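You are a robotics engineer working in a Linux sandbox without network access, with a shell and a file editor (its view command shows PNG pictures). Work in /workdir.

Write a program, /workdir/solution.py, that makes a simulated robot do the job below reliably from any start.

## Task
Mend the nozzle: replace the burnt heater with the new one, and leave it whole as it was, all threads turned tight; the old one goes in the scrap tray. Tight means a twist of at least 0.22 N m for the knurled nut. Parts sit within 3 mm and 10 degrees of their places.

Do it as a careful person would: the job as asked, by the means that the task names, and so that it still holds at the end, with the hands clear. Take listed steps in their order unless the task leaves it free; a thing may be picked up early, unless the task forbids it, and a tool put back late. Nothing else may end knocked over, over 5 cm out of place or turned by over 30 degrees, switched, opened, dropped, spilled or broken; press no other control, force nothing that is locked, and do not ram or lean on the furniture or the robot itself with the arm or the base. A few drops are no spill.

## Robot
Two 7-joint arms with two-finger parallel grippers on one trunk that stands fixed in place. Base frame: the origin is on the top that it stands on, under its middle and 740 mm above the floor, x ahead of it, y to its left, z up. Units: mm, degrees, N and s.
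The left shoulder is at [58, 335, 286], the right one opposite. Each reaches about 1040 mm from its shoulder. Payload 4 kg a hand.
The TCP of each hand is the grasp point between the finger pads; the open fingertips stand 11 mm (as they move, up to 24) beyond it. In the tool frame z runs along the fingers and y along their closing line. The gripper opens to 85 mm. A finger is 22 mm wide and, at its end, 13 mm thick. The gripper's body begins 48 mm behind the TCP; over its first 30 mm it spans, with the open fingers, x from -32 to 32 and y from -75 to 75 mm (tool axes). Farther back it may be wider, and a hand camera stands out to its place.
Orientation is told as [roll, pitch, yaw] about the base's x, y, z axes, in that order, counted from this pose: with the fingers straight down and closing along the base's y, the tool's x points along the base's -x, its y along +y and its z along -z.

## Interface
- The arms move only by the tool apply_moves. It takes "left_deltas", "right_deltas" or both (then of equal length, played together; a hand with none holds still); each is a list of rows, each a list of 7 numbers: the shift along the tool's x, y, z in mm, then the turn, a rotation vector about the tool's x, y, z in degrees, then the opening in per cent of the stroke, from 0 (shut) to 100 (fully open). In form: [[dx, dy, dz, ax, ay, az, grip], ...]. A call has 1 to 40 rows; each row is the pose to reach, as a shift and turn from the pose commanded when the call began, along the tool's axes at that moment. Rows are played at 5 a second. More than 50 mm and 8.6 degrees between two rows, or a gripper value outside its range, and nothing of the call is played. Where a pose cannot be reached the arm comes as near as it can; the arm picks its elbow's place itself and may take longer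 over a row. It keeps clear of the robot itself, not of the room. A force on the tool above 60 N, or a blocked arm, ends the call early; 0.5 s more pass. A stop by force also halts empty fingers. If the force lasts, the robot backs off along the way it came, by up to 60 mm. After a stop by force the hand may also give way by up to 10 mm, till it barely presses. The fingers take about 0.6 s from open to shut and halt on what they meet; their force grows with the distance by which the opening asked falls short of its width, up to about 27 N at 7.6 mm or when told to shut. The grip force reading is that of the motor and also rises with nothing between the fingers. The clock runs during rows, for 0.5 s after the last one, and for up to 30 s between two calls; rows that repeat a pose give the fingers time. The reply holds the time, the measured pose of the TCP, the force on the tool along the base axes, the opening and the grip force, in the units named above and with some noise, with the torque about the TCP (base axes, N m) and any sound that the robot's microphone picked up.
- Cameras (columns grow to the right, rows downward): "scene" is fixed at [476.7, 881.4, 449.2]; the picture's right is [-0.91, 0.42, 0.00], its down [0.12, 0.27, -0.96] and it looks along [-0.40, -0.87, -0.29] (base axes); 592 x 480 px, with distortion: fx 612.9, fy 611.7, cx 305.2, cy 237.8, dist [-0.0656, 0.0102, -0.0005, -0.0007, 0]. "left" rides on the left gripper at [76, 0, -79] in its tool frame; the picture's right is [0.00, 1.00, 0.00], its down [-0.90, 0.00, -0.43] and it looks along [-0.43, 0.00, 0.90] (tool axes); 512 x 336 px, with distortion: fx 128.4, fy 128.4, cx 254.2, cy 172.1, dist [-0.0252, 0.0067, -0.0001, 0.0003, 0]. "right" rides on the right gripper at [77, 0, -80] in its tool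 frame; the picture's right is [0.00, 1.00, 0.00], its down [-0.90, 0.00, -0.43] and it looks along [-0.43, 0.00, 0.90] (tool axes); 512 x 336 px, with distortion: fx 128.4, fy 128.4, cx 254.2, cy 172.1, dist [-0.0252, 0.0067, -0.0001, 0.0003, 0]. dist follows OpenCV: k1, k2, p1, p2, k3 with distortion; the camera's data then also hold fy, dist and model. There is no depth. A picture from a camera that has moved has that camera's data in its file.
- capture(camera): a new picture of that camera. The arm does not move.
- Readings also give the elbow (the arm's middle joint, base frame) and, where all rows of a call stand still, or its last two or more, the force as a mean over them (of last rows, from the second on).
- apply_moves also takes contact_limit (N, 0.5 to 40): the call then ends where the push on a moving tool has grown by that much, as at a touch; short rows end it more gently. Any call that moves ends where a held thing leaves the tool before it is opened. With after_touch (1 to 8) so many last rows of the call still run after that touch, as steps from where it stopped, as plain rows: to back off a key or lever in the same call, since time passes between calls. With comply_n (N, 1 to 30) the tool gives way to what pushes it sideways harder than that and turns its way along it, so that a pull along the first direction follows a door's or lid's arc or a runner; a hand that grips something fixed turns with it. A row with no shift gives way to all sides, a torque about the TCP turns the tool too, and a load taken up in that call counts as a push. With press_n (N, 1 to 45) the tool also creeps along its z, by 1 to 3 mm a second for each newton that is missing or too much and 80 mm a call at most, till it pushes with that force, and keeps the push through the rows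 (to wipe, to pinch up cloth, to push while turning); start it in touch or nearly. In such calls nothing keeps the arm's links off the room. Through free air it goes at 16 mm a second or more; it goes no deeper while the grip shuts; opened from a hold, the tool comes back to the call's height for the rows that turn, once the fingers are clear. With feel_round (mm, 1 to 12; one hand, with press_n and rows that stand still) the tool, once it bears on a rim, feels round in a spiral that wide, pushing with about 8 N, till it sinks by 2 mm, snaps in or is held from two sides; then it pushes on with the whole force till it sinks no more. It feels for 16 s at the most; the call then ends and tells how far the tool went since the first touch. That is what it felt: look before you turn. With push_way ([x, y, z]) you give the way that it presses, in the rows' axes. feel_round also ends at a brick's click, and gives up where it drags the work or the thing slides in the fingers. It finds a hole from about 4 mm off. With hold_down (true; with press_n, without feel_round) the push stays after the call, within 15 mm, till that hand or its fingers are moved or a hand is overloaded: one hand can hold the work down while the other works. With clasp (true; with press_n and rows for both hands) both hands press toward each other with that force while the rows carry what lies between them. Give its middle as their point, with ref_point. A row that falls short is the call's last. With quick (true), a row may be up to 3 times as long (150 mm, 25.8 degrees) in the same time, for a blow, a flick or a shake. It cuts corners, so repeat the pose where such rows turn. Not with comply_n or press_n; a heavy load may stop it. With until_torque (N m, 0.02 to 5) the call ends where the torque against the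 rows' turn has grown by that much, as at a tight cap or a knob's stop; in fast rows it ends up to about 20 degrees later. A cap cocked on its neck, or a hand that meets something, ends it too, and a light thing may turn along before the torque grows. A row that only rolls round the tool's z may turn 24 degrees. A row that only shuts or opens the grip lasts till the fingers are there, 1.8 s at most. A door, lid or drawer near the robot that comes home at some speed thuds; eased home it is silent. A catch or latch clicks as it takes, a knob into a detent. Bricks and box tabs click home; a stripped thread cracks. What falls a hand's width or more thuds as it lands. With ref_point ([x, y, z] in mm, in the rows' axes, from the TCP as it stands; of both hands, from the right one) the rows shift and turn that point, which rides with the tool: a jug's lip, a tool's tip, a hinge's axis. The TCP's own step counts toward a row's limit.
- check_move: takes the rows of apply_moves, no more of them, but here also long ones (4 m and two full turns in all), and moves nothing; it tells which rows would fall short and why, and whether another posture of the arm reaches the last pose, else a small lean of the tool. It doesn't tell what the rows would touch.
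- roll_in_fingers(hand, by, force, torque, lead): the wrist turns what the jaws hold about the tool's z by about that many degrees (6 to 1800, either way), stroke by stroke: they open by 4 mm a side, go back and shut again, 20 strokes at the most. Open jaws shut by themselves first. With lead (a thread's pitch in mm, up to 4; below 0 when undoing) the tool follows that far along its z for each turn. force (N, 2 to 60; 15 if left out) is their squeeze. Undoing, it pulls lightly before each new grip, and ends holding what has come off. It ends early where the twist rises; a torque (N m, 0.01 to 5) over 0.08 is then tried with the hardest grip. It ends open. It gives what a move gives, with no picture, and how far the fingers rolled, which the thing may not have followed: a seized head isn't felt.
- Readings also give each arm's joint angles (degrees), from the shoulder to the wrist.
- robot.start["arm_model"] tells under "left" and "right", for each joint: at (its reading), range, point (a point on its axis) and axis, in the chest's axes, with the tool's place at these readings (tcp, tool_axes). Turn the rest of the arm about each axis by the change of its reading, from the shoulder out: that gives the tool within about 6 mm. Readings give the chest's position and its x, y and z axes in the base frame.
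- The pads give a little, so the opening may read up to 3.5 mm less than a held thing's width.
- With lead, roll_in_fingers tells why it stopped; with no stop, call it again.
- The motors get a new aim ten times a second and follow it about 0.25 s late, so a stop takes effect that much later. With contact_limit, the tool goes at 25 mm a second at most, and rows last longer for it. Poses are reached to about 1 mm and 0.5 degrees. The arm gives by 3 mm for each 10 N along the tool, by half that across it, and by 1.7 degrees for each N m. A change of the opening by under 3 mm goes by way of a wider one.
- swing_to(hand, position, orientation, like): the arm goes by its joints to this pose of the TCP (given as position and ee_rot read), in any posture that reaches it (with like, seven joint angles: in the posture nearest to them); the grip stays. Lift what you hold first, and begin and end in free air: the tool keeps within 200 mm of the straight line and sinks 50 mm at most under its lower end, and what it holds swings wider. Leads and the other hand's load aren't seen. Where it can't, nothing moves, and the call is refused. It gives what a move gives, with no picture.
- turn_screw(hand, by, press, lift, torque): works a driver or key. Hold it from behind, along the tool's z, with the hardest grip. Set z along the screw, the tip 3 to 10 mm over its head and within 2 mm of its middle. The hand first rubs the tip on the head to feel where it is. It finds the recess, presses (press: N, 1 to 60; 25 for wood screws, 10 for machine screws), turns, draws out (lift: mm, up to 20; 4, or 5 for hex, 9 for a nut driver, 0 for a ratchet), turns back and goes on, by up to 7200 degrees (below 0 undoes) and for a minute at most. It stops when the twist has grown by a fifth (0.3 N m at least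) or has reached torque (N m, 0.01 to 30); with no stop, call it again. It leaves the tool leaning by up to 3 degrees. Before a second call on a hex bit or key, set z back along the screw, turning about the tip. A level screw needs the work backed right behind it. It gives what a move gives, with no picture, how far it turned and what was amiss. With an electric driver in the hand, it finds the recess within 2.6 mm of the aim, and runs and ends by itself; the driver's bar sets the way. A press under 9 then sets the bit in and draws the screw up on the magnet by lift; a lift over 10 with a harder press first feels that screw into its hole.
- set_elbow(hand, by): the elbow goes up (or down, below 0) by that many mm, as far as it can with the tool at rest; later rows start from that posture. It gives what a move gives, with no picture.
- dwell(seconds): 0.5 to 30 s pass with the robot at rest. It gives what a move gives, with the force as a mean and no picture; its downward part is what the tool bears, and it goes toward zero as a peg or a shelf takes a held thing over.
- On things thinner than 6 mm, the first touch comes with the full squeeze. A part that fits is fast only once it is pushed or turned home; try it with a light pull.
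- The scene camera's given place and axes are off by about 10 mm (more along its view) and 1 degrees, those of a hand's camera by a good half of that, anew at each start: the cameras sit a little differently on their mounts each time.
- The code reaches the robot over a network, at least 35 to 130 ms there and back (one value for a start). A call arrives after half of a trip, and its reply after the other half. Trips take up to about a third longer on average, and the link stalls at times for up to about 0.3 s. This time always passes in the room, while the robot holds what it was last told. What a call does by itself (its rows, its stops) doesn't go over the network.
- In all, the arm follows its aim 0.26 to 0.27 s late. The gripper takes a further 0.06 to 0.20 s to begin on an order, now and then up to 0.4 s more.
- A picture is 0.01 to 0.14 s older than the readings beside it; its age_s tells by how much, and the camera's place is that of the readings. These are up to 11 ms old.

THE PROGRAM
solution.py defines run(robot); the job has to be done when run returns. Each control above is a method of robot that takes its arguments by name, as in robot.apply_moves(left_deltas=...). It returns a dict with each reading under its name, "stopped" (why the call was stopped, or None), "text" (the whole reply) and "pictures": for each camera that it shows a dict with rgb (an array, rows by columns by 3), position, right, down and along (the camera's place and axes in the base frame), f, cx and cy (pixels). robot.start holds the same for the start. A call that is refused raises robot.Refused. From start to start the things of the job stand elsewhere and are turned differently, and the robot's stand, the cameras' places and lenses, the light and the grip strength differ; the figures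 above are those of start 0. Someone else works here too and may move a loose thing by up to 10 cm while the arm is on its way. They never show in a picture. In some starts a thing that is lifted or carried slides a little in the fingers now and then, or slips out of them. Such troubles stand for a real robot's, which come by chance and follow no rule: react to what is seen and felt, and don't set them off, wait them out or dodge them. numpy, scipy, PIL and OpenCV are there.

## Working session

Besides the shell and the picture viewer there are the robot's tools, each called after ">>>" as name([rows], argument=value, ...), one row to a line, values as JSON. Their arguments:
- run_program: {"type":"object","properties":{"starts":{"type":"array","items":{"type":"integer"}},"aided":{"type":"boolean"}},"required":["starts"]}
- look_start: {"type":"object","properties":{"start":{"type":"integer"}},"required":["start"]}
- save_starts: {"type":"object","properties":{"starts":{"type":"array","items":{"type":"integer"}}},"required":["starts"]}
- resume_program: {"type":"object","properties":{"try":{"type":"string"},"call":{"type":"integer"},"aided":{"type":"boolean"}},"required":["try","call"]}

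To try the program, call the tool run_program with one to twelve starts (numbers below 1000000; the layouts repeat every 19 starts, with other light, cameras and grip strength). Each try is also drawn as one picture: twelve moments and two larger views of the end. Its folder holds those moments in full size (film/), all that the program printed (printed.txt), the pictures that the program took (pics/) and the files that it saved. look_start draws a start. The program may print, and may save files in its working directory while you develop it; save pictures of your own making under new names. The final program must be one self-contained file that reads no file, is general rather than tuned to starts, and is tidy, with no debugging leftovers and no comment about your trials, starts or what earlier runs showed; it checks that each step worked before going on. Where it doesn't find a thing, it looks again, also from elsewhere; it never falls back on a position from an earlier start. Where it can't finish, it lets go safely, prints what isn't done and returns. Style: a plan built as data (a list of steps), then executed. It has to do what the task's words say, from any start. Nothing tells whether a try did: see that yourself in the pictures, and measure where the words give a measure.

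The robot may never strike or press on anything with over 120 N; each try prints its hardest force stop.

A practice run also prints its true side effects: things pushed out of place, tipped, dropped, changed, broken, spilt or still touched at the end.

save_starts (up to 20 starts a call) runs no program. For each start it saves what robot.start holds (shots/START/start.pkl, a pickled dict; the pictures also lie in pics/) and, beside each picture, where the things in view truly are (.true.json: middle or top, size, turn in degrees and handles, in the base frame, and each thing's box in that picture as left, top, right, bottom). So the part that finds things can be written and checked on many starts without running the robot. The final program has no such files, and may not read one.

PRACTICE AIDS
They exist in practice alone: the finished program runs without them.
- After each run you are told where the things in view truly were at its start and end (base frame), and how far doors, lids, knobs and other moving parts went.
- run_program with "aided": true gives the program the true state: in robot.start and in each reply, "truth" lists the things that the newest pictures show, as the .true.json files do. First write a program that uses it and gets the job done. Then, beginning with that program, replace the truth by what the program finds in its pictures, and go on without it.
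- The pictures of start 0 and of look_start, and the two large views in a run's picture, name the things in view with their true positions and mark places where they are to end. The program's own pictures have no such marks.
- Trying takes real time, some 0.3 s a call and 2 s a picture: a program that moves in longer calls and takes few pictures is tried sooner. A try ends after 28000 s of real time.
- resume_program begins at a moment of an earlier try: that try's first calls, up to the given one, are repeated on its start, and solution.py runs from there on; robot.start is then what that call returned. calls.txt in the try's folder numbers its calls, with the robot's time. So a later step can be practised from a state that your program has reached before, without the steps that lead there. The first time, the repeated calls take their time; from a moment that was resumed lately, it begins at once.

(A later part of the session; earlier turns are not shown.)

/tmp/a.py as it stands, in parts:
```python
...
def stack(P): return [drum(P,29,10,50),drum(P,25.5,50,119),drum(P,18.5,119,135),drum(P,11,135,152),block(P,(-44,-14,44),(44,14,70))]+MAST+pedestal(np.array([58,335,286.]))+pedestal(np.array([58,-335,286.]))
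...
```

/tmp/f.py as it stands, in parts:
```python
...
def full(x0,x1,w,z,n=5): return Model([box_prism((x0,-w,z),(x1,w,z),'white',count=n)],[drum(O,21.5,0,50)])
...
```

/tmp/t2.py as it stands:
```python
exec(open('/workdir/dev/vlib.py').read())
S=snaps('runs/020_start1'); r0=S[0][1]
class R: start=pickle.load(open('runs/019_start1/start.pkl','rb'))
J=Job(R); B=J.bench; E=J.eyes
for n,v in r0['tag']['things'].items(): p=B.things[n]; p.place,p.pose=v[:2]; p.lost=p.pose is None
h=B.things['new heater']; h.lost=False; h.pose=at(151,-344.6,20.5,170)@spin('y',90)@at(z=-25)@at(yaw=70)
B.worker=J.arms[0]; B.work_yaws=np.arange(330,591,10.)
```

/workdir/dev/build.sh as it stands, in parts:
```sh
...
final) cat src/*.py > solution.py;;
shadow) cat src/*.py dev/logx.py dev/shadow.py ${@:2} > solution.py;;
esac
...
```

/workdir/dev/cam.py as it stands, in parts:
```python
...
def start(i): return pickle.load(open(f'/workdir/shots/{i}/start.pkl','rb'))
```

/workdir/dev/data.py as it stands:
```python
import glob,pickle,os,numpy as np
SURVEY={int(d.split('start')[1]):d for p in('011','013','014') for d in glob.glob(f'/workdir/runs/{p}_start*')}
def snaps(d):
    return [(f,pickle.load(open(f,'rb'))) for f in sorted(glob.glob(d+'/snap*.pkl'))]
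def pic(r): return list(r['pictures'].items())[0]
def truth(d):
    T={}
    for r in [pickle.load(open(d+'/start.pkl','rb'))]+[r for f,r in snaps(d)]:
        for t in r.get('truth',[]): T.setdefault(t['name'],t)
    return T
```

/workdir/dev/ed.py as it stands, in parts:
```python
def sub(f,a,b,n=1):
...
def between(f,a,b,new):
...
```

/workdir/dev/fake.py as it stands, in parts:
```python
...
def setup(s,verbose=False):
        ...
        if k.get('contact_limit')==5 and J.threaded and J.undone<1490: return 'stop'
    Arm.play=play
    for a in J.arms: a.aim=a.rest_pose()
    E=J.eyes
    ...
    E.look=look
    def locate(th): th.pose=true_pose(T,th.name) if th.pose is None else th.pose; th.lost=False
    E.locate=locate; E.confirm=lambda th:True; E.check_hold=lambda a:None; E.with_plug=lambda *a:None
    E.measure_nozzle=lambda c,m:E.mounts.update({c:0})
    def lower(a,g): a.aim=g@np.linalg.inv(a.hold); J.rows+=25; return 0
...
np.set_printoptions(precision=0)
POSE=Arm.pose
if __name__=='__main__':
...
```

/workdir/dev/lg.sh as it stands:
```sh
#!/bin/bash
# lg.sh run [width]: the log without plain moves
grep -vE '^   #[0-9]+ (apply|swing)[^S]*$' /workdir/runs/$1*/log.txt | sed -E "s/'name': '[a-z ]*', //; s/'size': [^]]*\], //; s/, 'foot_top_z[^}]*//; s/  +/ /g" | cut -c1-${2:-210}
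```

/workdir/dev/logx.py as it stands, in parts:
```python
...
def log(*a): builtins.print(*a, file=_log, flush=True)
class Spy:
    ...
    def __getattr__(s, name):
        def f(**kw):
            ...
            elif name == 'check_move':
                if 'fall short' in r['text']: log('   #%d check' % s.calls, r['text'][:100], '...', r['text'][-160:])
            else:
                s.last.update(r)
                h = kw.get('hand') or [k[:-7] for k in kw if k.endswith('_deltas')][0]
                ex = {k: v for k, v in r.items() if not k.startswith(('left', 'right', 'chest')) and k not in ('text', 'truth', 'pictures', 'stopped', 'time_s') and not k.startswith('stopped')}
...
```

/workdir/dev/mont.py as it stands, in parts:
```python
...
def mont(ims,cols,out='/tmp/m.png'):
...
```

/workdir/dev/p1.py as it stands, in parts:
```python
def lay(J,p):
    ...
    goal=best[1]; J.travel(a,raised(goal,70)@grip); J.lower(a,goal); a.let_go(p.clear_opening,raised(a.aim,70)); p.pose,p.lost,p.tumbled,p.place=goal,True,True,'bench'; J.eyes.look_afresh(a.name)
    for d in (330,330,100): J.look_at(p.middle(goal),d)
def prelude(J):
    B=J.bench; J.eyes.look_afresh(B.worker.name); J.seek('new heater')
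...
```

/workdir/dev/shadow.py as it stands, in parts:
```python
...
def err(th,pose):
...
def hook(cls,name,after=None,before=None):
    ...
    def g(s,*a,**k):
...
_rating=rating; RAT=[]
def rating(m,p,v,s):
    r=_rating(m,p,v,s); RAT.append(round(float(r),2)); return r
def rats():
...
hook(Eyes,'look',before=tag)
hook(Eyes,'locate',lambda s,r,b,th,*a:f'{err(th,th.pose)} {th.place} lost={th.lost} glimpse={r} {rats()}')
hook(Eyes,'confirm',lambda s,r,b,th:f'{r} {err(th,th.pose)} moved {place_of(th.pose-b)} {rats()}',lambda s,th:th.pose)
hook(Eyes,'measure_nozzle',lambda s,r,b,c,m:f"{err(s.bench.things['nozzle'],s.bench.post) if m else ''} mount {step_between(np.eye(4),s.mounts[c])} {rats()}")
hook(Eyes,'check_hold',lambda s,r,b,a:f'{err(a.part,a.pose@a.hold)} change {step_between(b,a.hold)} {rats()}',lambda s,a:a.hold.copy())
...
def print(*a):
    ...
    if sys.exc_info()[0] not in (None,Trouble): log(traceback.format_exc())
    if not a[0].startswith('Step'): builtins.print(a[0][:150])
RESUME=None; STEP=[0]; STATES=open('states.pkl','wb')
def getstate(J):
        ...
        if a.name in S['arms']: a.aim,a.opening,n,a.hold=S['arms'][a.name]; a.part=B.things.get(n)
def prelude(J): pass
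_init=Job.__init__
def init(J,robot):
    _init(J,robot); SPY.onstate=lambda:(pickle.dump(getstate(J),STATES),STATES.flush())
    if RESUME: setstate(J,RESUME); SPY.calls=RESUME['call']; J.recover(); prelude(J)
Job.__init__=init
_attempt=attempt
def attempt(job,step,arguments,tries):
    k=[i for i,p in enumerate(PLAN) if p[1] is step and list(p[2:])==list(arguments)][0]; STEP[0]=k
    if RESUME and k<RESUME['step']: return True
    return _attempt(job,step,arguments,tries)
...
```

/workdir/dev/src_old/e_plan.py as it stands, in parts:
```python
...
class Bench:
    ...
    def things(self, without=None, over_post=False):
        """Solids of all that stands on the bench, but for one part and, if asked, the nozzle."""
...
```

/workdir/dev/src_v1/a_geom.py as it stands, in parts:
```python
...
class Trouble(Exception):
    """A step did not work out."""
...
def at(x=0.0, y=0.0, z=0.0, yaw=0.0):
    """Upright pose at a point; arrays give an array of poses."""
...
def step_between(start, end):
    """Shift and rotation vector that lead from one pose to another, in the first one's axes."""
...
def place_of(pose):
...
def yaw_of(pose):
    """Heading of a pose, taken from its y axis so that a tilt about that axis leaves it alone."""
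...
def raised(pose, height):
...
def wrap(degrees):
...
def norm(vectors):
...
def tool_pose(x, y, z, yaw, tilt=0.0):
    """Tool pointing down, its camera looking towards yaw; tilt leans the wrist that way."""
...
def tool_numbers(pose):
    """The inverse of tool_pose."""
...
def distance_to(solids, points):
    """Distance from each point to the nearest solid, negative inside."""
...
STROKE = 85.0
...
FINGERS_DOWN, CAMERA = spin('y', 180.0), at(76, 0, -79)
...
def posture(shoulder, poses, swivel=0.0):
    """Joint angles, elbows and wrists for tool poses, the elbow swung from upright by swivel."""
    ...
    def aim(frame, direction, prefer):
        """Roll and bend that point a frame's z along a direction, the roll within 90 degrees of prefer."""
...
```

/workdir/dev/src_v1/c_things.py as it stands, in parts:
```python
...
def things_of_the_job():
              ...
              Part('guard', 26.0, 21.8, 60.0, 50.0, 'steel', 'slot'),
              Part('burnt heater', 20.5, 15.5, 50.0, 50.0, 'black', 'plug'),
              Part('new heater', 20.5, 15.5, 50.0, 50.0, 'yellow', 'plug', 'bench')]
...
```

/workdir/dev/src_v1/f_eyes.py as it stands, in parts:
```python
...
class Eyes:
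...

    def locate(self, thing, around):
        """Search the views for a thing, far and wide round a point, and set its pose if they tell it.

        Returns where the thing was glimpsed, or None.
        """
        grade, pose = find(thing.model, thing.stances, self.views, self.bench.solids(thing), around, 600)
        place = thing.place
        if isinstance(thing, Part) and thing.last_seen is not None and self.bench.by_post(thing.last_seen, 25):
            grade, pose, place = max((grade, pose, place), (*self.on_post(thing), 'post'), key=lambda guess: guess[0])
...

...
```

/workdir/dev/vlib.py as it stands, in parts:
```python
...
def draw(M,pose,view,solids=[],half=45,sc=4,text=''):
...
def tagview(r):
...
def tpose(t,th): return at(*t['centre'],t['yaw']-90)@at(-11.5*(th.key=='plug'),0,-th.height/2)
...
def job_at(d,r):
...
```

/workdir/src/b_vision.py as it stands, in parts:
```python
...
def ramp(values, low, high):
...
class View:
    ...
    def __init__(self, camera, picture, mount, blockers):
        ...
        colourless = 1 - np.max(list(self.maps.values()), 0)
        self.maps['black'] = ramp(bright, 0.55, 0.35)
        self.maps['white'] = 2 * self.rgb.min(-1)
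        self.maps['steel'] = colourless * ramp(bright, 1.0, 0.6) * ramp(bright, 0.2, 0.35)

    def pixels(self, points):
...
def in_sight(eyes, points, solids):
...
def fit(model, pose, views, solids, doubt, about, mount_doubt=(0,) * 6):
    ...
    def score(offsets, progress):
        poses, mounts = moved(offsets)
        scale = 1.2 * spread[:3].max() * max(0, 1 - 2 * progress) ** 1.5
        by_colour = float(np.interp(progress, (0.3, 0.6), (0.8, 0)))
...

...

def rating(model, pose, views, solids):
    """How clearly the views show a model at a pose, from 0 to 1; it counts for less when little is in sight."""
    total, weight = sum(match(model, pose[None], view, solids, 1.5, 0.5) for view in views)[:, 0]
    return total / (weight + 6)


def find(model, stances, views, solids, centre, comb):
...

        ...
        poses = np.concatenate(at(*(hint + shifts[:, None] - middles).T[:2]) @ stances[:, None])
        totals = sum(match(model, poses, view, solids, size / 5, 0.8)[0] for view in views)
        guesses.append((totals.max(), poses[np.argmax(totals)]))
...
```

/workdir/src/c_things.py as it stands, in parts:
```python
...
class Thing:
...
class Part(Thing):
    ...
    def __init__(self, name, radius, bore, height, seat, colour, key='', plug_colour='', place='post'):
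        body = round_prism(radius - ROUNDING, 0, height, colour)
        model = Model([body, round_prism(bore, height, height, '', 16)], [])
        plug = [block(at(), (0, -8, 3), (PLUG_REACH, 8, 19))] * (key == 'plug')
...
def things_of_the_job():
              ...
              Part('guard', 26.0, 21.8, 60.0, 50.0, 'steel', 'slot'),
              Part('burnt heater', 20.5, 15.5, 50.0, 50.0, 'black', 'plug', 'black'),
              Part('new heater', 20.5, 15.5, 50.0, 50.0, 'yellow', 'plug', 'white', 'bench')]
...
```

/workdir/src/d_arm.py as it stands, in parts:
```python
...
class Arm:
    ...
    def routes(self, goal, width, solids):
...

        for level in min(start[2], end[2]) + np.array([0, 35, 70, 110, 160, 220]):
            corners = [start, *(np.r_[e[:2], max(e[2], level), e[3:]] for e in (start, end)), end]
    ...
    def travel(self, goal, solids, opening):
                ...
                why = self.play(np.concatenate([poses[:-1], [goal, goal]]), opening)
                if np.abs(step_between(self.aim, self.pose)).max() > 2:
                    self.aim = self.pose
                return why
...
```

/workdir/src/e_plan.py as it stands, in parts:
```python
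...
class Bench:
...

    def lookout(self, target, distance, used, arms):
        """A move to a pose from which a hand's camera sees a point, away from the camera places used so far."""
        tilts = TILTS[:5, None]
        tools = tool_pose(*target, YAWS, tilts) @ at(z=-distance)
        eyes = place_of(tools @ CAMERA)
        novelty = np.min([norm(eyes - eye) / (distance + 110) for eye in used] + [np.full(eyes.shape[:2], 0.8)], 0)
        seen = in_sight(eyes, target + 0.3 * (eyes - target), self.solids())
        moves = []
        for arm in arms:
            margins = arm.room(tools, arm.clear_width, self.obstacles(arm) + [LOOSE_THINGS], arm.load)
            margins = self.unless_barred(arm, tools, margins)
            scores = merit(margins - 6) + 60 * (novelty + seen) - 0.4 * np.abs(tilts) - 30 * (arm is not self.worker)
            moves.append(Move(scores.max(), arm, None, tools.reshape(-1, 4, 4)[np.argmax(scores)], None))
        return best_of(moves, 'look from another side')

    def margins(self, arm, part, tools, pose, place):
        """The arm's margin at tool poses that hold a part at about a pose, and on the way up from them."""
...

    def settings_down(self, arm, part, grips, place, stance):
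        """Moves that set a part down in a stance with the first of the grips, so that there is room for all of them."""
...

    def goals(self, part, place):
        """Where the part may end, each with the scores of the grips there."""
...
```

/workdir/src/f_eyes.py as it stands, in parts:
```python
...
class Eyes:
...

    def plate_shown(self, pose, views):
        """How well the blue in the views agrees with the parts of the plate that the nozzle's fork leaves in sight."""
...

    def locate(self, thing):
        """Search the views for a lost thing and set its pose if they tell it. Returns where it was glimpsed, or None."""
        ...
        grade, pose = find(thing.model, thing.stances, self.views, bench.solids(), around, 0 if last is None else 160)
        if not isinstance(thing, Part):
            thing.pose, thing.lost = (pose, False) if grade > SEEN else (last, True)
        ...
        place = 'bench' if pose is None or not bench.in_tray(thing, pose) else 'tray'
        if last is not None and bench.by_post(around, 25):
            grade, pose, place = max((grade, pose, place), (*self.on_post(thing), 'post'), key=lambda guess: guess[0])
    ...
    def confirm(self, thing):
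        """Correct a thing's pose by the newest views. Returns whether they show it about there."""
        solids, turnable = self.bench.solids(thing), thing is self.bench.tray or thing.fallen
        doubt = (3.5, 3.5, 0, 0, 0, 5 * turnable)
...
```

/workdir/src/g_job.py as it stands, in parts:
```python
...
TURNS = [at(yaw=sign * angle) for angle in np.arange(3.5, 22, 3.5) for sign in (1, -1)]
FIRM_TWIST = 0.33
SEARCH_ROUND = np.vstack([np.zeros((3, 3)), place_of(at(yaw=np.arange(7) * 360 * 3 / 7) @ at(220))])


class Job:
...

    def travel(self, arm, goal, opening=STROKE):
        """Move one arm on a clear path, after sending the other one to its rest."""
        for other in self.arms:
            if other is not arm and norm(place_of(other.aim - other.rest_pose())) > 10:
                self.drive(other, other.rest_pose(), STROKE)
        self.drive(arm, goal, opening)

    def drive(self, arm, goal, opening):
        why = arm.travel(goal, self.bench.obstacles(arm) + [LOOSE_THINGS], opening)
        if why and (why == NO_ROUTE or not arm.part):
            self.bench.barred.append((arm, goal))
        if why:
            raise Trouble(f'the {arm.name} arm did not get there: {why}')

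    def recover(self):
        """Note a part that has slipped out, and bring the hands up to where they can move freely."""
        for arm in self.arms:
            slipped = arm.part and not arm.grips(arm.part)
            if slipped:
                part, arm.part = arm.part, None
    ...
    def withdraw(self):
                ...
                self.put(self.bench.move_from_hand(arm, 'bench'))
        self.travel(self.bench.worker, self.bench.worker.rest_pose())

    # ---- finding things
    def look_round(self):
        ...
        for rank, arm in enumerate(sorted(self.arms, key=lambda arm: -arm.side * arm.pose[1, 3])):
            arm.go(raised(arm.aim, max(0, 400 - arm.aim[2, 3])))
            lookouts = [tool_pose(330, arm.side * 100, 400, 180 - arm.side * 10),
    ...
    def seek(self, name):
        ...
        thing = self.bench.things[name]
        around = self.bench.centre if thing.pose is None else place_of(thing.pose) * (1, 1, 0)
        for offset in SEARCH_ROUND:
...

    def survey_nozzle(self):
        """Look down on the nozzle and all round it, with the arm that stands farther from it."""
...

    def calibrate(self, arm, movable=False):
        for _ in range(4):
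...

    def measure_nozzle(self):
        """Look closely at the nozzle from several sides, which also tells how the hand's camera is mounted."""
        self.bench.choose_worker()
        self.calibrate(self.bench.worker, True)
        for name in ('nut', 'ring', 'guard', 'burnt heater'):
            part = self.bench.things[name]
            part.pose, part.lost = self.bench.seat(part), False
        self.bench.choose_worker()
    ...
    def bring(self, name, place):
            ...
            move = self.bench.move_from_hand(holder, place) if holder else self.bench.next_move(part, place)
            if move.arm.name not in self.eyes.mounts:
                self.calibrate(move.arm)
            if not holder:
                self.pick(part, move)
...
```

```bash
cd /workdir && python - <<'E'
exec(open('/workdir/dev/ed.py').read())
sub('src/c_things.py',"'black', 'plug', 'black'),","'black', 'plug'),")
sub('src/b_vision.py',"ramp(bright, 0.55, 0.35)","ramp(bright, 0.65, 0.4)")
sub('src/b_vision.py',"totals = sum(match(model, poses, view, solids, size / 5, 0.8)[0] for view in views)","totals = sum(match(model, poses, view, solids, size / 5, 0.8)[0] for view in (views[-3:] if comb else views))")
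f='src/f_eyes.py'
between(f,"    def locate(","        if not isinstance(thing, Part):",'''    def locate(self, thing, around):
        """Search the views for a lost thing, most of all round a point, and set its pose if they tell it.

        Returns where a part was glimpsed, or None.
        """
        bench, last = self.bench, thing.pose
        grade, pose = find(thing.model, thing.stances, self.views, bench.solids(), around, 0 if last is None else 160)
''')
sub(f,"bench.by_post(around, 25)","bench.by_post(place_of(last), 25)")
f='src/g_job.py'
between(f,"        around = self.bench.centre if thing.pose is None","    def survey_nozzle",'''        centre = around = self.bench.centre if thing.pose is None else place_of(thing.pose) * (1, 1, 0)
        for offset in SEARCH_ROUND:
            glimpse = self.eyes.locate(thing, around)
            if not thing.lost:
                return
            around, distance = (centre + offset, 260) if glimpse is None else (glimpse, 100)
            self.look_at(around, distance)
        raise Trouble(f'the {name} is nowhere to be seen')

''')
f='src/e_plan.py'
between(f,"    def settings_down","    def goals(",'''    def settings_down(self, part, takings, place, stance, onward=()):
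        """The moves begun as takings, ended in a stance at a place, with room there for one of the onward grips."""
        moves = []
        for spot, cost in self.spots(part, place):
            goals = spot @ at(yaw=YAWS) @ stance
            after = [self.margins(arm, part, goals @ grip, spot, place) for arm, grip in product(self.arms, onward)]
            for first, arm, grip, _, _ in takings:
                margins = np.minimum(self.margins(arm, part, goals @ grip, spot, place), np.max(after or [np.inf], 0))
                scores = merit(margins) - cost - np.abs(wrap(yaw_of(goals @ grip) - yaw_of(arm.aim))) / 90
                score = min(scores.max(), first) + (scores.max() + first) / 10 - 5 * (arm is not self.worker)
                moves.append(Move(score, arm, grip, goals[np.argmax(scores)], place))
        return moves

    def move_from_hand(self, arm, place):
        """The best move for a part that is held already: to the tray if that is its place, or else to the bench."""
        part, taking = arm.part, Move(30, arm, np.linalg.inv(arm.hold), None, None)
        stance = part.stance_after(0) if part.fallen else np.eye(4)
        moves = [move._replace(score=move.score + 100 * (where == place))
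                 for where in ['bench'] + ['tray'] * (place == 'tray')
                 for move in self.settings_down(part, [taking], where, stance)]
        return best_of(moves, f'put the {part.name} down')

    def righting_move(self, part):
        """The best move that turns a fallen part towards standing, or else takes it to where there is room for that."""
        righting, shifting = ([part.fallen_grip(*grip) for grip in grips] for grips in (RIGHTING_GRIPS, SHIFTING_GRIPS))
        moves = []
        for turn, grips, onward in (90, righting, []), (0, shifting, righting):
            takings = [Move(merit(self.margins(arm, part, part.pose @ grip, part.pose, 'bench')), arm, grip, None, None)
                       for arm, grip in product(self.arms, grips)]
            takings = [taking for taking in takings if taking.score > 0]
            moves += self.settings_down(part, takings, 'bench', part.stance_after(turn), onward)
            if any(move.score > 0 for move in moves):
                break
        return best_of(moves, f'stand the {part.name} up')

''')
sub('dev/fake.py',"def locate(th):","def locate(th,around):")
between('dev/p1.py',"def prelude",None,'''def prelude(J):
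    B=J.bench; J.eyes.look_afresh(B.worker.name); J.seek('new heater'); p=B.things['guard']
    for k in range(4):
        try:
            if p.lost: J.seek('guard')
            if p.fallen: break
            lay(J,p)
        except Trouble as e:
            print('T %s'%e); J.recover()
''')
sub('dev/p1.py',"    for d in (330,330,100): J.look_at(p.middle(goal),d)\n","")
sub('dev/shadow.py',"    if not a[0].startswith('Step'): builtins.print(a[0][:150])","    if not a[0].startswith('Step') and a[0] not in SAID: builtins.print(a[0][:110]); SAID.add(a[0])")
sub('dev/shadow.py',"RESUME=None;","SAID=set(); RESUME=None;")
sub('dev/shadow.py',"{err(th,th.pose)} {th.place} lost={th.lost} glimpse={r} {rats()}","{(th.name+' lost') if th.lost else err(th,th.pose)} {th.place} glimpse={r} {rats()}")
E
cat /tmp/t2.py - <<'E' | OMP_NUM_THREADS=1 python -
B.barred.append((J.arms[0],h.pose@h.fallen_grip(0,-15)))
for k in range(3):
  t=time.time(); m=B.next_move(h,'post'); print(m.arm.name,m.score,tool_numbers(h.pose@m.grip),tool_numbers(m.goal@m.grip),m.goal[:3,2],m.goal[:3,3],time.time()-t); h.pose=m.goal
E
bash dev/build.sh shadow dev/res.py dev/p1.py
```

```text
right -4.737235184989737 [ 149.21 -344.28   30.68  170.    -45.  ] [ 204.82 -279.93   30.68  140.    -45.  ] [-0.77  0.64  0.  ] [ 225.36 -297.17   20.5 ] 0.8049204349517822
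left 6.212982702312864 [ 191.5  -268.75   32.97  -40.    -30.  ] [ 188.55 -306.37   44.2    60.     60.  ] [ 0. -0.  1.] [ 182.32 -317.17   -0.  ] 0.12199974060058594
left 15.873684293958876 [ 182.32 -317.17   59.    150.     -0.  ] [ 169.82 -149.2   109.     20.17   -0.  ] [-0. -0.  1.] [ 169.82 -149.2    50.  ] 0.06775569915771484
```

>>> resume_program(try="019_start1", call=116, aided=true)

```text
start 1: the program ran to its end; ended at 411 s after 69 calls; force stops 0; side effects: nz guard is still touched; picture: runs/022_start1/film.png
truly, at the start (base frame, mm): heater middle [197.0, -363.0, 25.0], turned -19.0 degrees; heat guard middle [170.0, -150.0, 80.0], turned -90.0 degrees; clamp ring middle [170.0, -150.0, 115.0], turned -90.0 degrees; knurled nut middle [170.0, -150.0, 126.0], turned -90.0 degrees; burnt heater middle [158.0, -150.0, 75.0], turned -90.0 degrees; scrap tray top [150.0, 130.0, 4.0], turned -93.0 degrees; leaflet middle [411.0, -65.0, 133.0], turned -91.0 degrees
truly, at the end (base frame, mm): heater middle [250.0, -546.0, 16.0], turned -98.0 degrees; heat guard middle [-29.0, 673.0, 418.0], turned 87.0 degrees; clamp ring middle [61.0, -150.0, 5.0], turned -90.0 degrees; knurled nut middle [170.0, -28.0, 8.0], turned 125.0 degrees; burnt heater middle [138.0, 132.0, 29.0], turned -90.0 degrees; scrap tray top [150.0, 130.0, 4.0], turned -93.0 degrees; leaflet middle [411.0, -65.0, 133.0], turned -91.0 degrees
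T the left arm did not get there: there is no clear way
T the guard is not where it was
T no arm has room to look from another side
Trouble: the left arm did not get there: there is no clear way.
Trouble: the right arm did not get there: stopped in row 9 (right hand): the held thing left the tool; the com
Trouble: no arm has room to look from another side.
Trouble: the right arm did not get there: there is no clear way.
Not done: fit the new heater; refit the heat guard; refit the clamp ring; screw the nut on tight; take the han
```

```bash
cd /workdir; dev/lg.sh 022 190 | grep -v "snap\|Step [1-9]:"
```

```text
with_plug new heater FALLEN mid=[ 151.5 -344.5 20.5] axis=[-0.98, 0.19, 0.0] truth={'centre': [149.0, -356.0, 16.0], 'yaw': -100.0, 'tilt': 90} 0.2s
locate new heater lost bench glimpse=[ 151.5 -344.5 20.5] [0.52, 0.54, 0.19] 2.3s
with_plug new heater FALLEN mid=[ 151.5 -344.5 20.5] axis=[-0.98, 0.18, -0.0] truth={'centre': [149.0, -356.0, 16.0], 'yaw': -100.0, 'tilt': 90} 0.4s
locate new heater lost bench glimpse=[ 151.5 -344.5 20.5] [0.6, 0.6, 0.6] 4.1s
with_plug new heater FALLEN mid=[ 151.7 -344.4 20.5] axis=[-0.98, 0.18, -0.0] truth={'centre': [149.0, -356.0, 16.0], 'yaw': -100.0, 'tilt': 90} 0.6s
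locate new heater FALLEN mid=[ 151.7 -344.4 20.5] axis=[-0.98, 0.18, -0.0] truth={'centre': [149.0, -356.0, 16.0], 'yaw': -100.0, 'tilt': 90} bench glimpse=[ 151.7 -344.4 20.5] [0.6, 0.6, 0.
confirm True guard at [251.6 -47.1 0. ] err [ 0.6 -5.1 0. ] yaw 1.2 tilt 0.0/0 moved [ 1.3 -5.1 0. ] [0.34] 0.1s
== T the left arm did not get there: there is no clear way
confirm False guard at [251.6 -47.1 0. ] err [ 0.6 -6.1 -70. ] yaw 1.2 tilt 0.0/0 moved [0. 0. 0.] [0.1] 0.1s
== T the guard is not where it was
locate guard lost hand glimpse=[329.2 -44.9 30. ] [0.38, 0.25, 0.37] 1.4s
== T no arm has room to look from another side
locate guard lost hand glimpse=[329.2 -44.9 30. ] [0.38, 0.25, 0.37] 1.4s
== T no arm has room to look from another side
== Step 10: set the clamp ring aside.
== Step 11: set the heat guard aside.
== Step 12: put the burnt heater in the scrap tray.
== Step 13: fit the new heater.
next_move left bench score 4 put [ 209. -273.3 34.4 70. -15. ] 0.8s
 #136 check left hand would fall short: row 12 (row 12: the arm would meet the robot's body; short by 10.0 mm an ... ort by 10.0 mm and 3.0 degrees; no clear posture reaches the last pose fr
 #137 check left hand would fall short: row 13, 14, 15 (row 13: the arm would meet the other arm; short by 14.0 ... ort by 14.0 mm and 3.0 degrees; no clear posture reaches the last pose fro
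 #138 check left hand would fall short: row 14, 15, 16, 17 (row 14: the arm would meet the other arm; short by 2 ... ort by 22.0 mm and 6.0 degrees; no clear posture reaches the last pose fr
 #139 check left hand would fall short: row 12 (row 12: the arm would meet the robot's body; short by 10.0 mm an ... ort by 10.0 mm and 3.0 degrees; no clear posture reaches the last pose fr
 #140 check left hand would fall short: row 12 (row 12: the arm would meet the robot's body; short by 10.0 mm an ... ort by 10.0 mm and 3.0 degrees; no clear posture reaches the last pose fr
 #141 check left hand would fall short: row 12 (row 12: the arm would meet the robot's body; short by 10.0 mm an ... ort by 10.0 mm and 3.0 degrees; no clear posture reaches the last pose fr
 #142 check left hand would fall short: row 12 (row 12: the arm would meet the robot's body; short by 10.0 mm an ... ort by 10.0 mm and 3.0 degrees; no clear posture reaches the last pose fr
 #143 check left hand would fall short: row 12 (row 12: the arm would meet the robot's body; short by 10.0 mm an ... ort by 10.0 mm and 3.0 degrees; no clear posture reaches the last pose fr
== Trouble: the left arm did not get there: there is no clear way.
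next_move right bench score -3 put [253.5 -42.8 30.7 -90. -45. ] 0.8s
measure_nozzle mount [ 4.4 -5.9 -2. -0.1 0.3 0.4] [] 1.6s
confirm True new heater FALLEN mid=[ 150.7 -343.5 20.5] axis=[-0.98, 0.2, -0.0] truth={'centre': [149.0, -356.0, 16.0], 'yaw': -100.0, 'tilt': 90} moved [-1.2 0.4 0. ] [0.6] 0.1s
 #167 apply r t396/157 p[194.8 -322.6 212.0] r[0.1 -45.1 -174.5] F[0.1 -1.0 0.6] T0.02 w0.0 q[-136 -34 -119 118 -9 87 33] STOP 9: the held thing left the tool {'heard': 'thud'}
== Trouble: the right arm did not get there: stopped in row 9 (right hand): the held thing left the tool; the commanded pose is now the measured one.
with_plug new heater FALLEN mid=[ 257. -517.3 20.5] axis=[0.93, -0.37, -0.0] truth={'centre': [250.0, -546.0, 16.0], 'yaw': -98.0, 'tilt': 90} 0.2s
locate new heater lost hand glimpse=[ 257. -517.3 20.5] [0.55, 0.24, 0.21] 2.2s
== Trouble: no arm has room to look from another side.
with_plug new heater FALLEN mid=[ 257. -517.3 20.5] axis=[0.93, -0.37, -0.0] truth={'centre': [250.0, -546.0, 16.0], 'yaw': -98.0, 'tilt': 90} 0.2s
locate new heater lost hand glimpse=[ 257. -517.3 20.5] [0.55, 0.24, 0.21] 2.1s
== Trouble: no arm has room to look from another side.
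with_plug new heater FALLEN mid=[ 257. -517.3 20.5] axis=[0.93, -0.37, -0.0] truth={'centre': [250.0, -546.0, 16.0], 'yaw': -98.0, 'tilt': 90} 0.2s
locate new heater lost hand glimpse=[ 257. -517.3 20.5] [0.55, 0.24, 0.21] 2.1s
== Trouble: no arm has room to look from another side.
with_plug new heater FALLEN mid=[ 257. -517.3 20.5] axis=[0.93, -0.37, -0.0] truth={'centre': [250.0, -546.0, 16.0], 'yaw': -98.0, 'tilt': 90} 0.2s
locate new heater lost hand glimpse=[ 257. -517.3 20.5] [0.55, 0.24, 0.21] 2.1s
== Trouble: no arm has room to look from another side.
with_plug new heater FALLEN mid=[ 257. -517.3 20.5] axis=[0.93, -0.37, -0.0] truth={'centre': [250.0, -546.0, 16.0], 'yaw': -98.0, 'tilt': 90} 0.2s
locate new heater lost hand glimpse=[ 257. -517.3 20.5] [0.55, 0.24, 0.21] 2.1s
== Trouble: no arm has room to look from another side.
move_from_hand left bench score 129 put [ 177. -269.2 57.7 179.8 -30. ] 0.2s
 #170 check right hand would fall short: row 14, 15, 16, 17, 18, 19, 20, 21, 22, 23, 24, 25 (row 14: joint 1 at ... , 20, 21, 22, 23, 24, 25 (row 14: joint 1 at its end (1 is at the shoulder
 #171 check right hand would fall short: row 16, 17, 18, 19, 20, 21, 22, 23, 24, 25, 26, 27 (row 16: joint 1 at ... 1, 22, 23, 24, 25, 26, 27 (row 16: joint 1 at its end (1 is at the shoulde
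 #172 check right hand would fall short: row 14, 15, 16, 17, 18, 19, 20, 21, 22, 23, 24, 25 (row 14: joint 1 at ... , 20, 21, 22, 23, 24, 25 (row 14: joint 1 at its end (1 is at the shoulder
 #173 check right hand would fall short: row 14, 15, 16, 17, 18, 19, 20, 21, 22, 23, 24, 25 (row 14: joint 1 at ... , 20, 21, 22, 23, 24, 25 (row 14: joint 1 at its end (1 is at the shoulder
 #174 check right hand would fall short: row 14, 15, 16, 17, 18, 19, 20, 21, 22, 23, 24, 25 (row 14: joint 1 at ... , 20, 21, 22, 23, 24, 25 (row 14: joint 1 at its end (1 is at the shoulder
 #175 check right hand would fall short: row 14, 15, 16, 17, 18, 19, 20, 21, 22, 23, 24, 25 (row 14: joint 1 at ... , 20, 21, 22, 23, 24, 25 (row 14: joint 1 at its end (1 is at the shoulder
 #176 check right hand would fall short: row 14, 15, 16, 17, 18, 19, 20, 21, 22, 23, 24, 25 (row 14: joint 1 at ... , 20, 21, 22, 23, 24, 25 (row 14: joint 1 at its end (1 is at the shoulder
 #177 check right hand would fall short: row 14, 15, 16, 17, 18, 19, 20, 21, 22, 23, 24, 25 (row 14: joint 1 at ... , 20, 21, 22, 23, 24, 25 (row 14: joint 1 at its end (1 is at the shoulder
== Trouble: the right arm did not get there: there is no clear way.
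move_from_hand left bench score 129 put [ 177. -269.2 57.7 179.8 -30. ] 0.2s
 #178 check right hand would fall short: row 14, 15, 16, 17, 18, 19, 20, 21, 22, 23, 24, 25 (row 14: joint 1 at ... , 20, 21, 22, 23, 24, 25 (row 14: joint 1 at its end (1 is at the shoulder
 #179 check right hand would fall short: row 16, 17, 18, 19, 20, 21, 22, 23, 24, 25, 26, 27 (row 16: joint 1 at ... 1, 22, 23, 24, 25, 26, 27 (row 16: joint 1 at its end (1 is at the shoulde
 #180 check right hand would fall short: row 14, 15, 16, 17, 18, 19, 20, 21, 22, 23, 24, 25 (row 14: joint 1 at ... , 20, 21, 22, 23, 24, 25 (row 14: joint 1 at its end (1 is at the shoulder
 #181 check right hand would fall short: row 14, 15, 16, 17, 18, 19, 20, 21, 22, 23, 24, 25 (row 14: joint 1 at ... , 20, 21, 22, 23, 24, 25 (row 14: joint 1 at its end (1 is at the shoulder
 #182 check right hand would fall short: row 14, 15, 16, 17, 18, 19, 20, 21, 22, 23, 24, 25 (row 14: joint 1 at ... , 20, 21, 22, 23, 24, 25 (row 14: joint 1 at its end (1 is at the shoulder
 #183 check right hand would fall short: row 14, 15, 16, 17, 18, 19, 20, 21, 22, 23, 24, 25 (row 14: joint 1 at ... , 20, 21, 22, 23, 24, 25 (row 14: joint 1 at its end (1 is at the shoulder
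 #184 check right hand would fall short: row 14, 15, 16, 17, 18, 19, 20, 21, 22, 23, 24, 25 (row 14: joint 1 at ... , 20, 21, 22, 23, 24, 25 (row 14: joint 1 at its end (1 is at the shoulder
 #185 check right hand would fall short: row 14, 15, 16, 17, 18, 19, 20, 21, 22, 23, 24, 25 (row 14: joint 1 at ... , 20, 21, 22, 23, 24, 25 (row 14: joint 1 at its end (1 is at the shoulder
== Trouble: the right arm did not get there: there is no clear way.
== Not done: fit the new heater; refit the heat guard; refit the clamp ring; screw the nut on tight; take the hands away.
```

```bash
cd /workdir && grep -E "^   #1(4[4-9]|5|6)[0-9]* (apply|swing)" runs/022_start1/log.txt | sed -E 's/F\[[^]]*\] T[-0-9.]* //' | cut -c1-130; python - <<'E'
import pickle
s=pickle.load(open('/workdir/runs/019_start1/start.pkl','rb')); print(s['arm_model']['right']['range'])
E
```

```text
   #145 apply l t354/94 p[117.5 689.8 429.4] r[0.1 -2.7 -116.1] w52.1 q[-31 14 67 76 -12 101 32]  
   #146 apply l t356/96 p[-29.1 669.2 448.5] r[0.1 -0.3 -90.1] w52.1 q[-45 11 77 76 -11 102 29]  
   #148 apply r t364/108 p[174.6 -128.4 197.4] r[-0.1 -15.0 -100.0] w65.2 q[14 21 -66 120 21 68 -11]  
   #151 apply r t369/115 p[169.6 -148.7 199.8] r[0.2 0.0 10.0] w65.2 q[-11 45 -113 132 42 74 66]  
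   #154 apply r t376/126 p[170.2 -149.2 200.4] r[-0.2 -0.3 130.2] w65.2 q[-68 6 -126 132 6 51 -112]  
   #157 apply r t380/131 p[190.2 -142.1 197.4] r[0.0 -15.0 -159.9] w65.2 q[-88 -15 -121 122 -17 67 -3]  
   #160 apply r t385/140 p[149.0 -344.4 99.9] r[-0.1 -45.0 169.6] w62.7 q[-156 -49 -124 132 -22 66 44]  
   #162 apply r t386/144 p[148.3 -343.7 100.0] r[-0.1 -44.9 168.4] w62.7 q[-156 -49 -124 132 -23 66 44]  
   #163 apply r t390/148 p[149.3 -342.9 30.8] r[-0.1 -45.0 168.4] w62.7 q[-162 -59 -133 132 -33 57 48]  
   #164 apply r t392/150 p[149.3 -342.7 31.2] r[-0.1 -45.0 168.4] w40.0 q[-162 -59 -133 132 -33 57 48]  
   #165 apply r t394/154 p[148.6 -343.9 101.7] r[-0.1 -44.9 168.4] w40.0 q[-156 -48 -124 132 -22 66 44]  
   #167 apply r t396/157 p[194.8 -322.6 212.0] r[0.1 -45.1 -174.5] w0.0 q[-136 -34 -119 118 -9 87 33] STOP 9: the held thing left 
   #168 apply r t398/159 p[194.5 -323.2 212.2] r[0.1 -45.0 -174.6] w71.8 q[-136 -34 -119 118 -9 87 33]  
[[-175.0, 175.0], [-126.0, 126.0], [-175.0, 175.0], [2.0, 145.0], [-175.0, 175.0], [-117.0, 117.0], [-175.0, 175.0]]
```

```bash
cd /workdir && python - <<'E'
exec(open('/workdir/dev/vlib.py').read())
ims=[]
for d,k in (('022_start1',3),('021_start1',3),('021_start1',4),('022_start1',5)):
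    r=snaps('runs/'+d)[k][1]; v=tagview(r); g=things_of_the_job()['guard']; P=tpose(r['known']['heat guard'],g)
    ims.append(draw(g.model,P,v,half=35,sc=5,text=d))
mont(ims,4)
E
```

```text
(no output)
```

View /tmp/m.png

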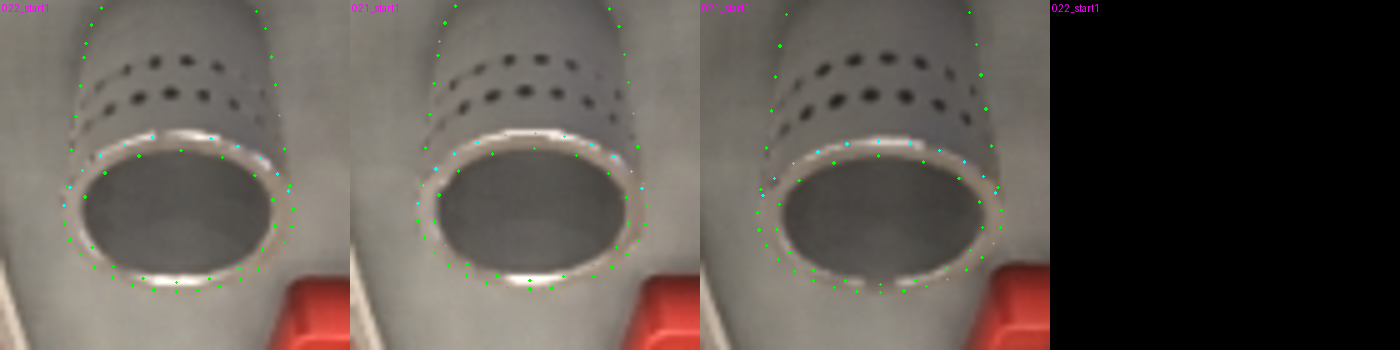

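```bash
cd /workdir && python - <<'E'
exec(open('/workdir/dev/ed.py').read())
f='src/b_vision.py'
sub(f,"        self.maps['white'] = 2 * self.rgb.min(-1)\n","        self.maps['white'] = 2 * self.rgb.min(-1)\n        self.maps['dark'] = -2 * np.log(self.rgb.mean(-1) + 0.05)\n")
sub(f,"scale = 1.2 * spread[:3].max() *","scale = 1.2 * max(*doubt[:3], *mount_doubt[:3]) *")
sub('src/c_things.py',"round_prism(bore, height, height, '', 16)","round_prism(bore, height, height, 'dark' * (colour == 'steel'), 20)")
f='src/f_eyes.py'
between(f,"    def measure_nozzle","    def plate_shown",'''    def calibrate(self, camera, thing, doubt, needed):
        """Find how a camera is mounted from its views of a thing. Returns the thing's pose, refined within the doubt."""
        views = [view for view in self.views if view.camera == camera]
        solids = self.bench.solids(thing)
        pose, mount = fit(thing.model, thing.pose, views, solids, doubt, thing.pose, MOUNT_DOUBT)
        total, weight = sum(match(thing.model, pose[None], view, solids, 1.5, 0.5, mount) for view in views)[:, 0]
        if total / (weight + 6) < needed:
            return None
        for view in views:
            view.frame = view.frame @ mount
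        self.mounts[camera] = self.mounts.get(camera, np.eye(4)) @ mount
        return pose

    def measure_nozzle(self, camera):
        """Find where exactly the nozzle stands and which way its fork points."""
        post = self.bench.things['nozzle']
        pose = self.calibrate(camera, post, (6, 6, 0, 0, 0, 3), 1.5 * SEEN)
        if pose is None:
            raise Trouble('the pictures of the nozzle do not agree')
        views = [view for view in self.views if view.camera == camera]
        post.pose = max(pose, pose @ at(yaw=180), key=lambda way: self.plate_shown(way, views))

''')
sub(f,"""        solids, turnable =""","""        if self.views[-1].camera not in self.mounts:
            return self.calibrate(self.views[-1].camera, thing, np.zeros(6), SEEN) is not None
        solids, turnable =""")
sub(f,"""        total, weight = sum(match(thing.model, pose[None], view, solids, 1.5, 0.5, mount) for view in views)[:, 0]
        if total / (weight + 6) < needed:""","""        if rating(thing.model, pose, views, solids, mount) < needed:""")
sub('src/b_vision.py',"def rating(model, pose, views, solids):","def rating(model, pose, views, solids, mount=np.eye(4)):")
sub('src/b_vision.py',"view, solids, 1.5, 0.5) for view in views)[:, 0]","view, solids, 1.5, 0.5, mount) for view in views)[:, 0]")
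f='src/g_job.py'
between(f,"    def calibrate(","        for name in ('nut', 'ring'",'''    def measure_nozzle(self):
        """Look closely at the nozzle from several sides, which also tells how the hand's camera is mounted."""
        self.bench.choose_worker()
        for _ in range(4):
            self.look_at(self.bench.centre + 115 * UP, 85, [self.bench.worker])
        self.eyes.measure_nozzle(self.bench.worker.name)
''')
sub(f,"""            if move.arm.name not in self.eyes.mounts:
                self.calibrate(move.arm)
""","")
between(f,"    def travel(","    def recover(",'''    def travel(self, arm, goal, opening=STROKE):
        """Move one arm on a clear path, after sending the other one to its rest."""
        for other in self.arms:
            if other is not arm:
                self.rest(other)
        why = arm.travel(goal, self.bench.obstacles(arm) + [LOOSE_THINGS], opening)
        if why and (why == NO_ROUTE or not arm.part):
            self.bench.barred.append((arm, goal))
        if why:
            raise Trouble(f'the {arm.name} arm did not get there: {why}')

    def rest(self, arm):
        goal = arm.rest_pose()
        if norm(place_of(arm.aim - goal)) > 10 and arm.travel(goal, self.bench.obstacles(arm) + [LOOSE_THINGS], STROKE):
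            arm.go(raised(arm.aim, max(0, SWING_HEIGHT - arm.aim[2, 3])), 15)
            if arm.pose[2, 3] < SWING_HEIGHT - 50 or not arm.swing(goal):
                raise Trouble(f'the {arm.name} arm cannot get out of the way')

''')
sub(f,"        self.travel(self.bench.worker, self.bench.worker.rest_pose())\n","        for arm in self.arms:\n            self.rest(arm)\n")
sub(f,"max(0, 400 - arm.aim[2, 3])","max(0, SWING_HEIGHT - arm.aim[2, 3])")
sub(f,"FIRM_TWIST = 0.33\n","FIRM_TWIST = 0.33\nSWING_HEIGHT = 400.0\n")
f='src/d_arm.py'
sub(f,"np.array([0, 35, 70, 110, 160, 220])","np.array([0, 12, 35, 70, 110, 160, 220])")
sub(f,"""                if np.abs(step_between(self.aim, self.pose)).max() > 2:
""","""                sunk = posture(self.shoulder, goal)[1][2] - self.reading('elbow')[2]
                if not why and sunk > 60:
                    self.readings.update(self.robot.set_elbow(hand=self.name, by=sunk))
                if np.abs(step_between(self.aim, self.pose)).max() > 2:
""")
f='src/e_plan.py'
between(f,"    def lookout(","    def margins(",'''    def lookout(self, target, distance, used, arms):
        """A move to a pose from which a hand's camera sees a point, away from the camera places used so far."""
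        tilts, further = TILTS[:5, None], np.array([0, 60, 160])[:, None, None]
        tools = tool_pose(*target, YAWS, tilts) @ at(z=-distance - further)
        eyes = place_of(tools @ CAMERA)
        novelty = np.min([norm(eyes - eye) / (distance + 110) for eye in used] + [np.full(eyes.shape[:3], 0.8)], 0)
        seen = in_sight(eyes, target + 0.3 * (eyes - target), self.solids())
        cost = 0.4 * np.abs(tilts) + 0.5 * further - 60 * (novelty + seen)
        moves = []
        for arm in arms:
            margins = arm.room(tools, arm.clear_width, self.obstacles(arm) + [LOOSE_THINGS], arm.load)
            scores = merit(self.unless_barred(arm, tools, margins) - 6) - cost - 30 * (arm is not self.worker)
            moves.append(Move(scores.max(), arm, None, tools.reshape(-1, 4, 4)[np.argmax(scores)], None))
        return best_of(moves, 'look from another side')

''')
f='dev/shadow.py'
sub(f,"""lambda s,r,b,c,m:f"{err(s.bench.things['nozzle'],s.bench.post) if m else ''} mount {step_between(np.eye(4),s.mounts[c])} {rats()}")""","""lambda s,r,b,c:f"{err(s.bench.things['nozzle'],s.bench.post)}")
hook(Eyes,'calibrate',lambda s,r,b,c,*a:f"{c} mount {step_between(np.eye(4),s.mounts.get(c,np.eye(4)))} {rats()}")""")
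sub(f,"def rating(m,p,v,s):\n    r=_rating(m,p,v,s);","def rating(*a):\n    r=_rating(*a);")
sub('dev/fake.py',"lambda c,m:E.mounts","lambda c:E.mounts")
sub('dev/fake.py',"    Arm.play=play\n","    Arm.play=play; Arm.reading=lambda a,w,f=READING:np.array([0,0,999.]) if w=='elbow' else f(a,w)\n")
sub('dev/fake.py',"POSE=Arm.pose","POSE=Arm.pose; READING=Arm.reading")
sub('dev/logx.py',"log('   #%d check' % s.calls, r['text'][:100], '...', r['text'][-160:])","log('   #%d check' % s.calls, r['text'][r['text'].find('('):][:70])")
sub('dev/logx.py',"h = kw.get('hand')","h = kw.get('hand')")
E
export OMP_NUM_THREADS=1; python dev/fake.py 2>&1 | cut -c1-150
python - <<'E'
exec(open('/workdir/dev/vlib.py').read())
rng=np.random.default_rng(0)
for d,k in (('022_start1',3),('021_start1',3),('021_start1',4),('019_start1',19),('020_start1',5)):
    r=snaps('runs/'+d)[k][1]; v=tagview(r); J=job_at('runs/'+d,r); g=J.bench.things['guard']; P=tpose(r['known']['heat guard'],g); J.eyes.views=[v]; J.eyes.mounts=r['tag']['mounts']; out=[]
    for i in range(6):
        g.pose=at(*rng.normal(0,2,2))@P; ok=J.eyes.confirm(g); out.append(place_of(g.pose-P)[:2].round(1).tolist())
    print(d,k,out,round(rating(g.model,g.pose,[v],[]),2),[round(J.eyes.holes_shown(g,w),3) for w in (g.pose,g.end_over_end(g.pose))])
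E
```

```text
0 right [130. 390.] [ 80. 100.] rows 2153.0 3s
1 left [330. 590.] [ 170. -150.] rows 2109.0 3s
   new heater bench right -11 [  64. -503.  127.   70.  -30.] [ -15. -173.   57.  -40.  -30.]
2 left [150. 240.] [ 170. -250.] rows 2518.5 8s
3 left [150. 240.] [ 170. -250.] rows 2261.5 5s
4 left [330. 590.] [ 170. -150.] rows 2096.0 3s
5 left [330. 590.] [ 170. -150.] rows 2114.0 3s
6 right [130. 390.] [130. 150.] rows 2164.0 3s
7 right [130. 390.] [130. 100.] rows 2123.0 3s
   new heater post right 3 [114.  18. 129. -10.  -0.] [170. 250. 109.  34.  -0.]
8 right [120. 210.] [170. 250.] rows 2206.5 4s
9 right [120. 210.] [170. 250.] rows 2257.5 4s
10 right [130. 390.] [ 80. 100.] rows 2120.0 3s
   new heater post left 6 [  97. -226.  129. -150.   -0.] [ 120. -100.  109.   74.   -0.]
11 left [330. 590.] [ 120. -100.] rows 2145.0 2s
Trouble: no arm has room to bring the guard to the bench.
Trouble: no arm has room to bring the guard to the bench.
Trouble: no arm has room to bring the guard to the bench.
Trouble: no arm has room to bring the guard to the bench.
FAIL set the heat guard aside
12 right [140. 400.] [ 80. 150.] rows 668.5 5s
13 right [120. 260.] [130. 200.] rows 2154.5 3s
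   new heater bench left -9 [ 142. -530.  125.   70.   45.] [ 247. -102.   55.  150.   45.]
14 left [150. 240.] [ 170. -250.] rows 2519.5 8s
15 left [330. 590.] [ 120. -100.] rows 2088.0 3s
Trouble: the right arm did not get there: there is no clear way.
Trouble: the right arm did not get there: there is no clear way.
16 right [130. 390.] [ 30. 100.] rows 2252.0 19s
17 left [330. 590.] [ 120. -100.] rows 2063.0 3s
18 left [340. 600.] [ 230. -250.] rows 2201.0 3s
022_start1 3 [[0.2, -1.4], [0.2, -1.4], [0.2, -1.4], [0.2, -1.4], [0.2, -1.4], [0.2, -1.4]] 0.41 [np.float64(0.074), np.float64(-0.076)]
021_start1 3 [[0.3, -0.9], [0.3, -0.9], [0.3, -0.9], [0.3, -0.9], [0.4, -0.9], [0.4, -0.9]] 0.42 [np.float64(0.14), np.float64(-0.087)]
021_start1 4 [[-0.4, -1.0], [-0.4, -1.1], [-0.4, -1.0], [-0.4, -1.0], [-0.4, -1.0], [-0.4, -1.0]] 0.41 [np.float64(0.126), np.float64(-0.086)]
019_start1 19 [[-0.7, 0.3], [-0.4, 0.2], [-0.7, 0.3], [-0.4, 0.2], [-0.4, 0.2], [-0.4, 0.2]] 0.46 [np.float64(0.0), np.float64(0.0)]
020_start1 5 [[0.0, -1.2], [0.0, -1.2], [-0.0, -1.2], [-0.0, -1.2], [0.0, -1.2], [-0.0, -1.2]] 0.44 [np.float64(0.162), np.float64(-0.085)]
```

```bash
cd /workdir && cat > dev/map.py <<'E'
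# top view of a layout with spots
def drawmap(J,extra=(),out='/tmp/m.png',sc=0.9):
    B=J.bench; xs,ys=np.meshgrid(np.arange(520,-380,-3.),np.arange(560,-560,-3.),indexing='ij'); im=np.full(xs.shape+(3,),255,np.uint8)
    for z,c in((250,(220,220,255)),(100,(180,180,255)),(3,(90,90,90))):
        im[distance_to(B.solids(),np.stack([xs,ys,0*xs+z],-1))<0]=c
    im=Image.fromarray(im).resize((xs.shape[1]*2,xs.shape[0]*2)); d=ImageDraw.Draw(im); f=lambda p:((560-p[1])/1.5,(520-p[0])/1.5)
    H=B.outline()[:,0]; d.line([f(p) for p in list(H)+[H[0]]],fill=(0,160,0))
    for p,c,t in extra: x,y=f(p); d.ellipse([x-3,y-3,x+3,y+3],fill=c); d.text((x+4,y-4),t,fill=c)
    return im
E
python - <<'E'
__name__='x'
exec(open('/workdir/dev/fake.py').read()); exec(open('/workdir/dev/map.py').read())
ims=[]
for s,upto in ((12,10),(16,10)):
    Arm.pose=POSE; J,r=setup(s,True)
    for title,step,*args in PLAN[1:upto]: attempt(J,step,args,3)
    B=J.bench; g=B.things['guard']
    ims.append(drawmap(J,[(place_of(p),(255,0,0),'%d'%max(-1,B.grip_scores(g,p,'bench',[B.worker],1).max())) for p,c in B.spots(g,'bench')]))
mont(ims,2)
E
```

```text
  look right [165. 150. 319. 180. -15.]
  look right [ 80. 150. 200. 140.  -0.]
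  look right [ 80. 150. 200. -60.  -0.]
  look right [ 61. 139. 197.  30. -15.]
  look right [  97.  164.  197. -140.  -15.]
   nut bench right 117 [ 80. 150. 189.  -0.  -0.] [ -16.  198.   25. -160.   -0.]
   ring bench right 8 [  80.  150.  186. -130.   -0.] [ 128.   30.   22. -130.   -0.]
  look right [115. 100. 319. 180. -15.]
  look right [  30.  100.  200. -130.   -0.]
  look right [ 30. 100. 200.  10.  -0.]
  look right [ 67.  79. 189. 150. -30.]
  look right [ 19. 119. 197. -60. -15.]
   nut bench right 125 [ 30. 100. 189. -10.  -0.] [ -6. 220.  25.  40.  -0.]
   ring bench right 9 [ 30. 100. 186.  10.  -0.] [-138. -116.   22.   10.   -0.]
```

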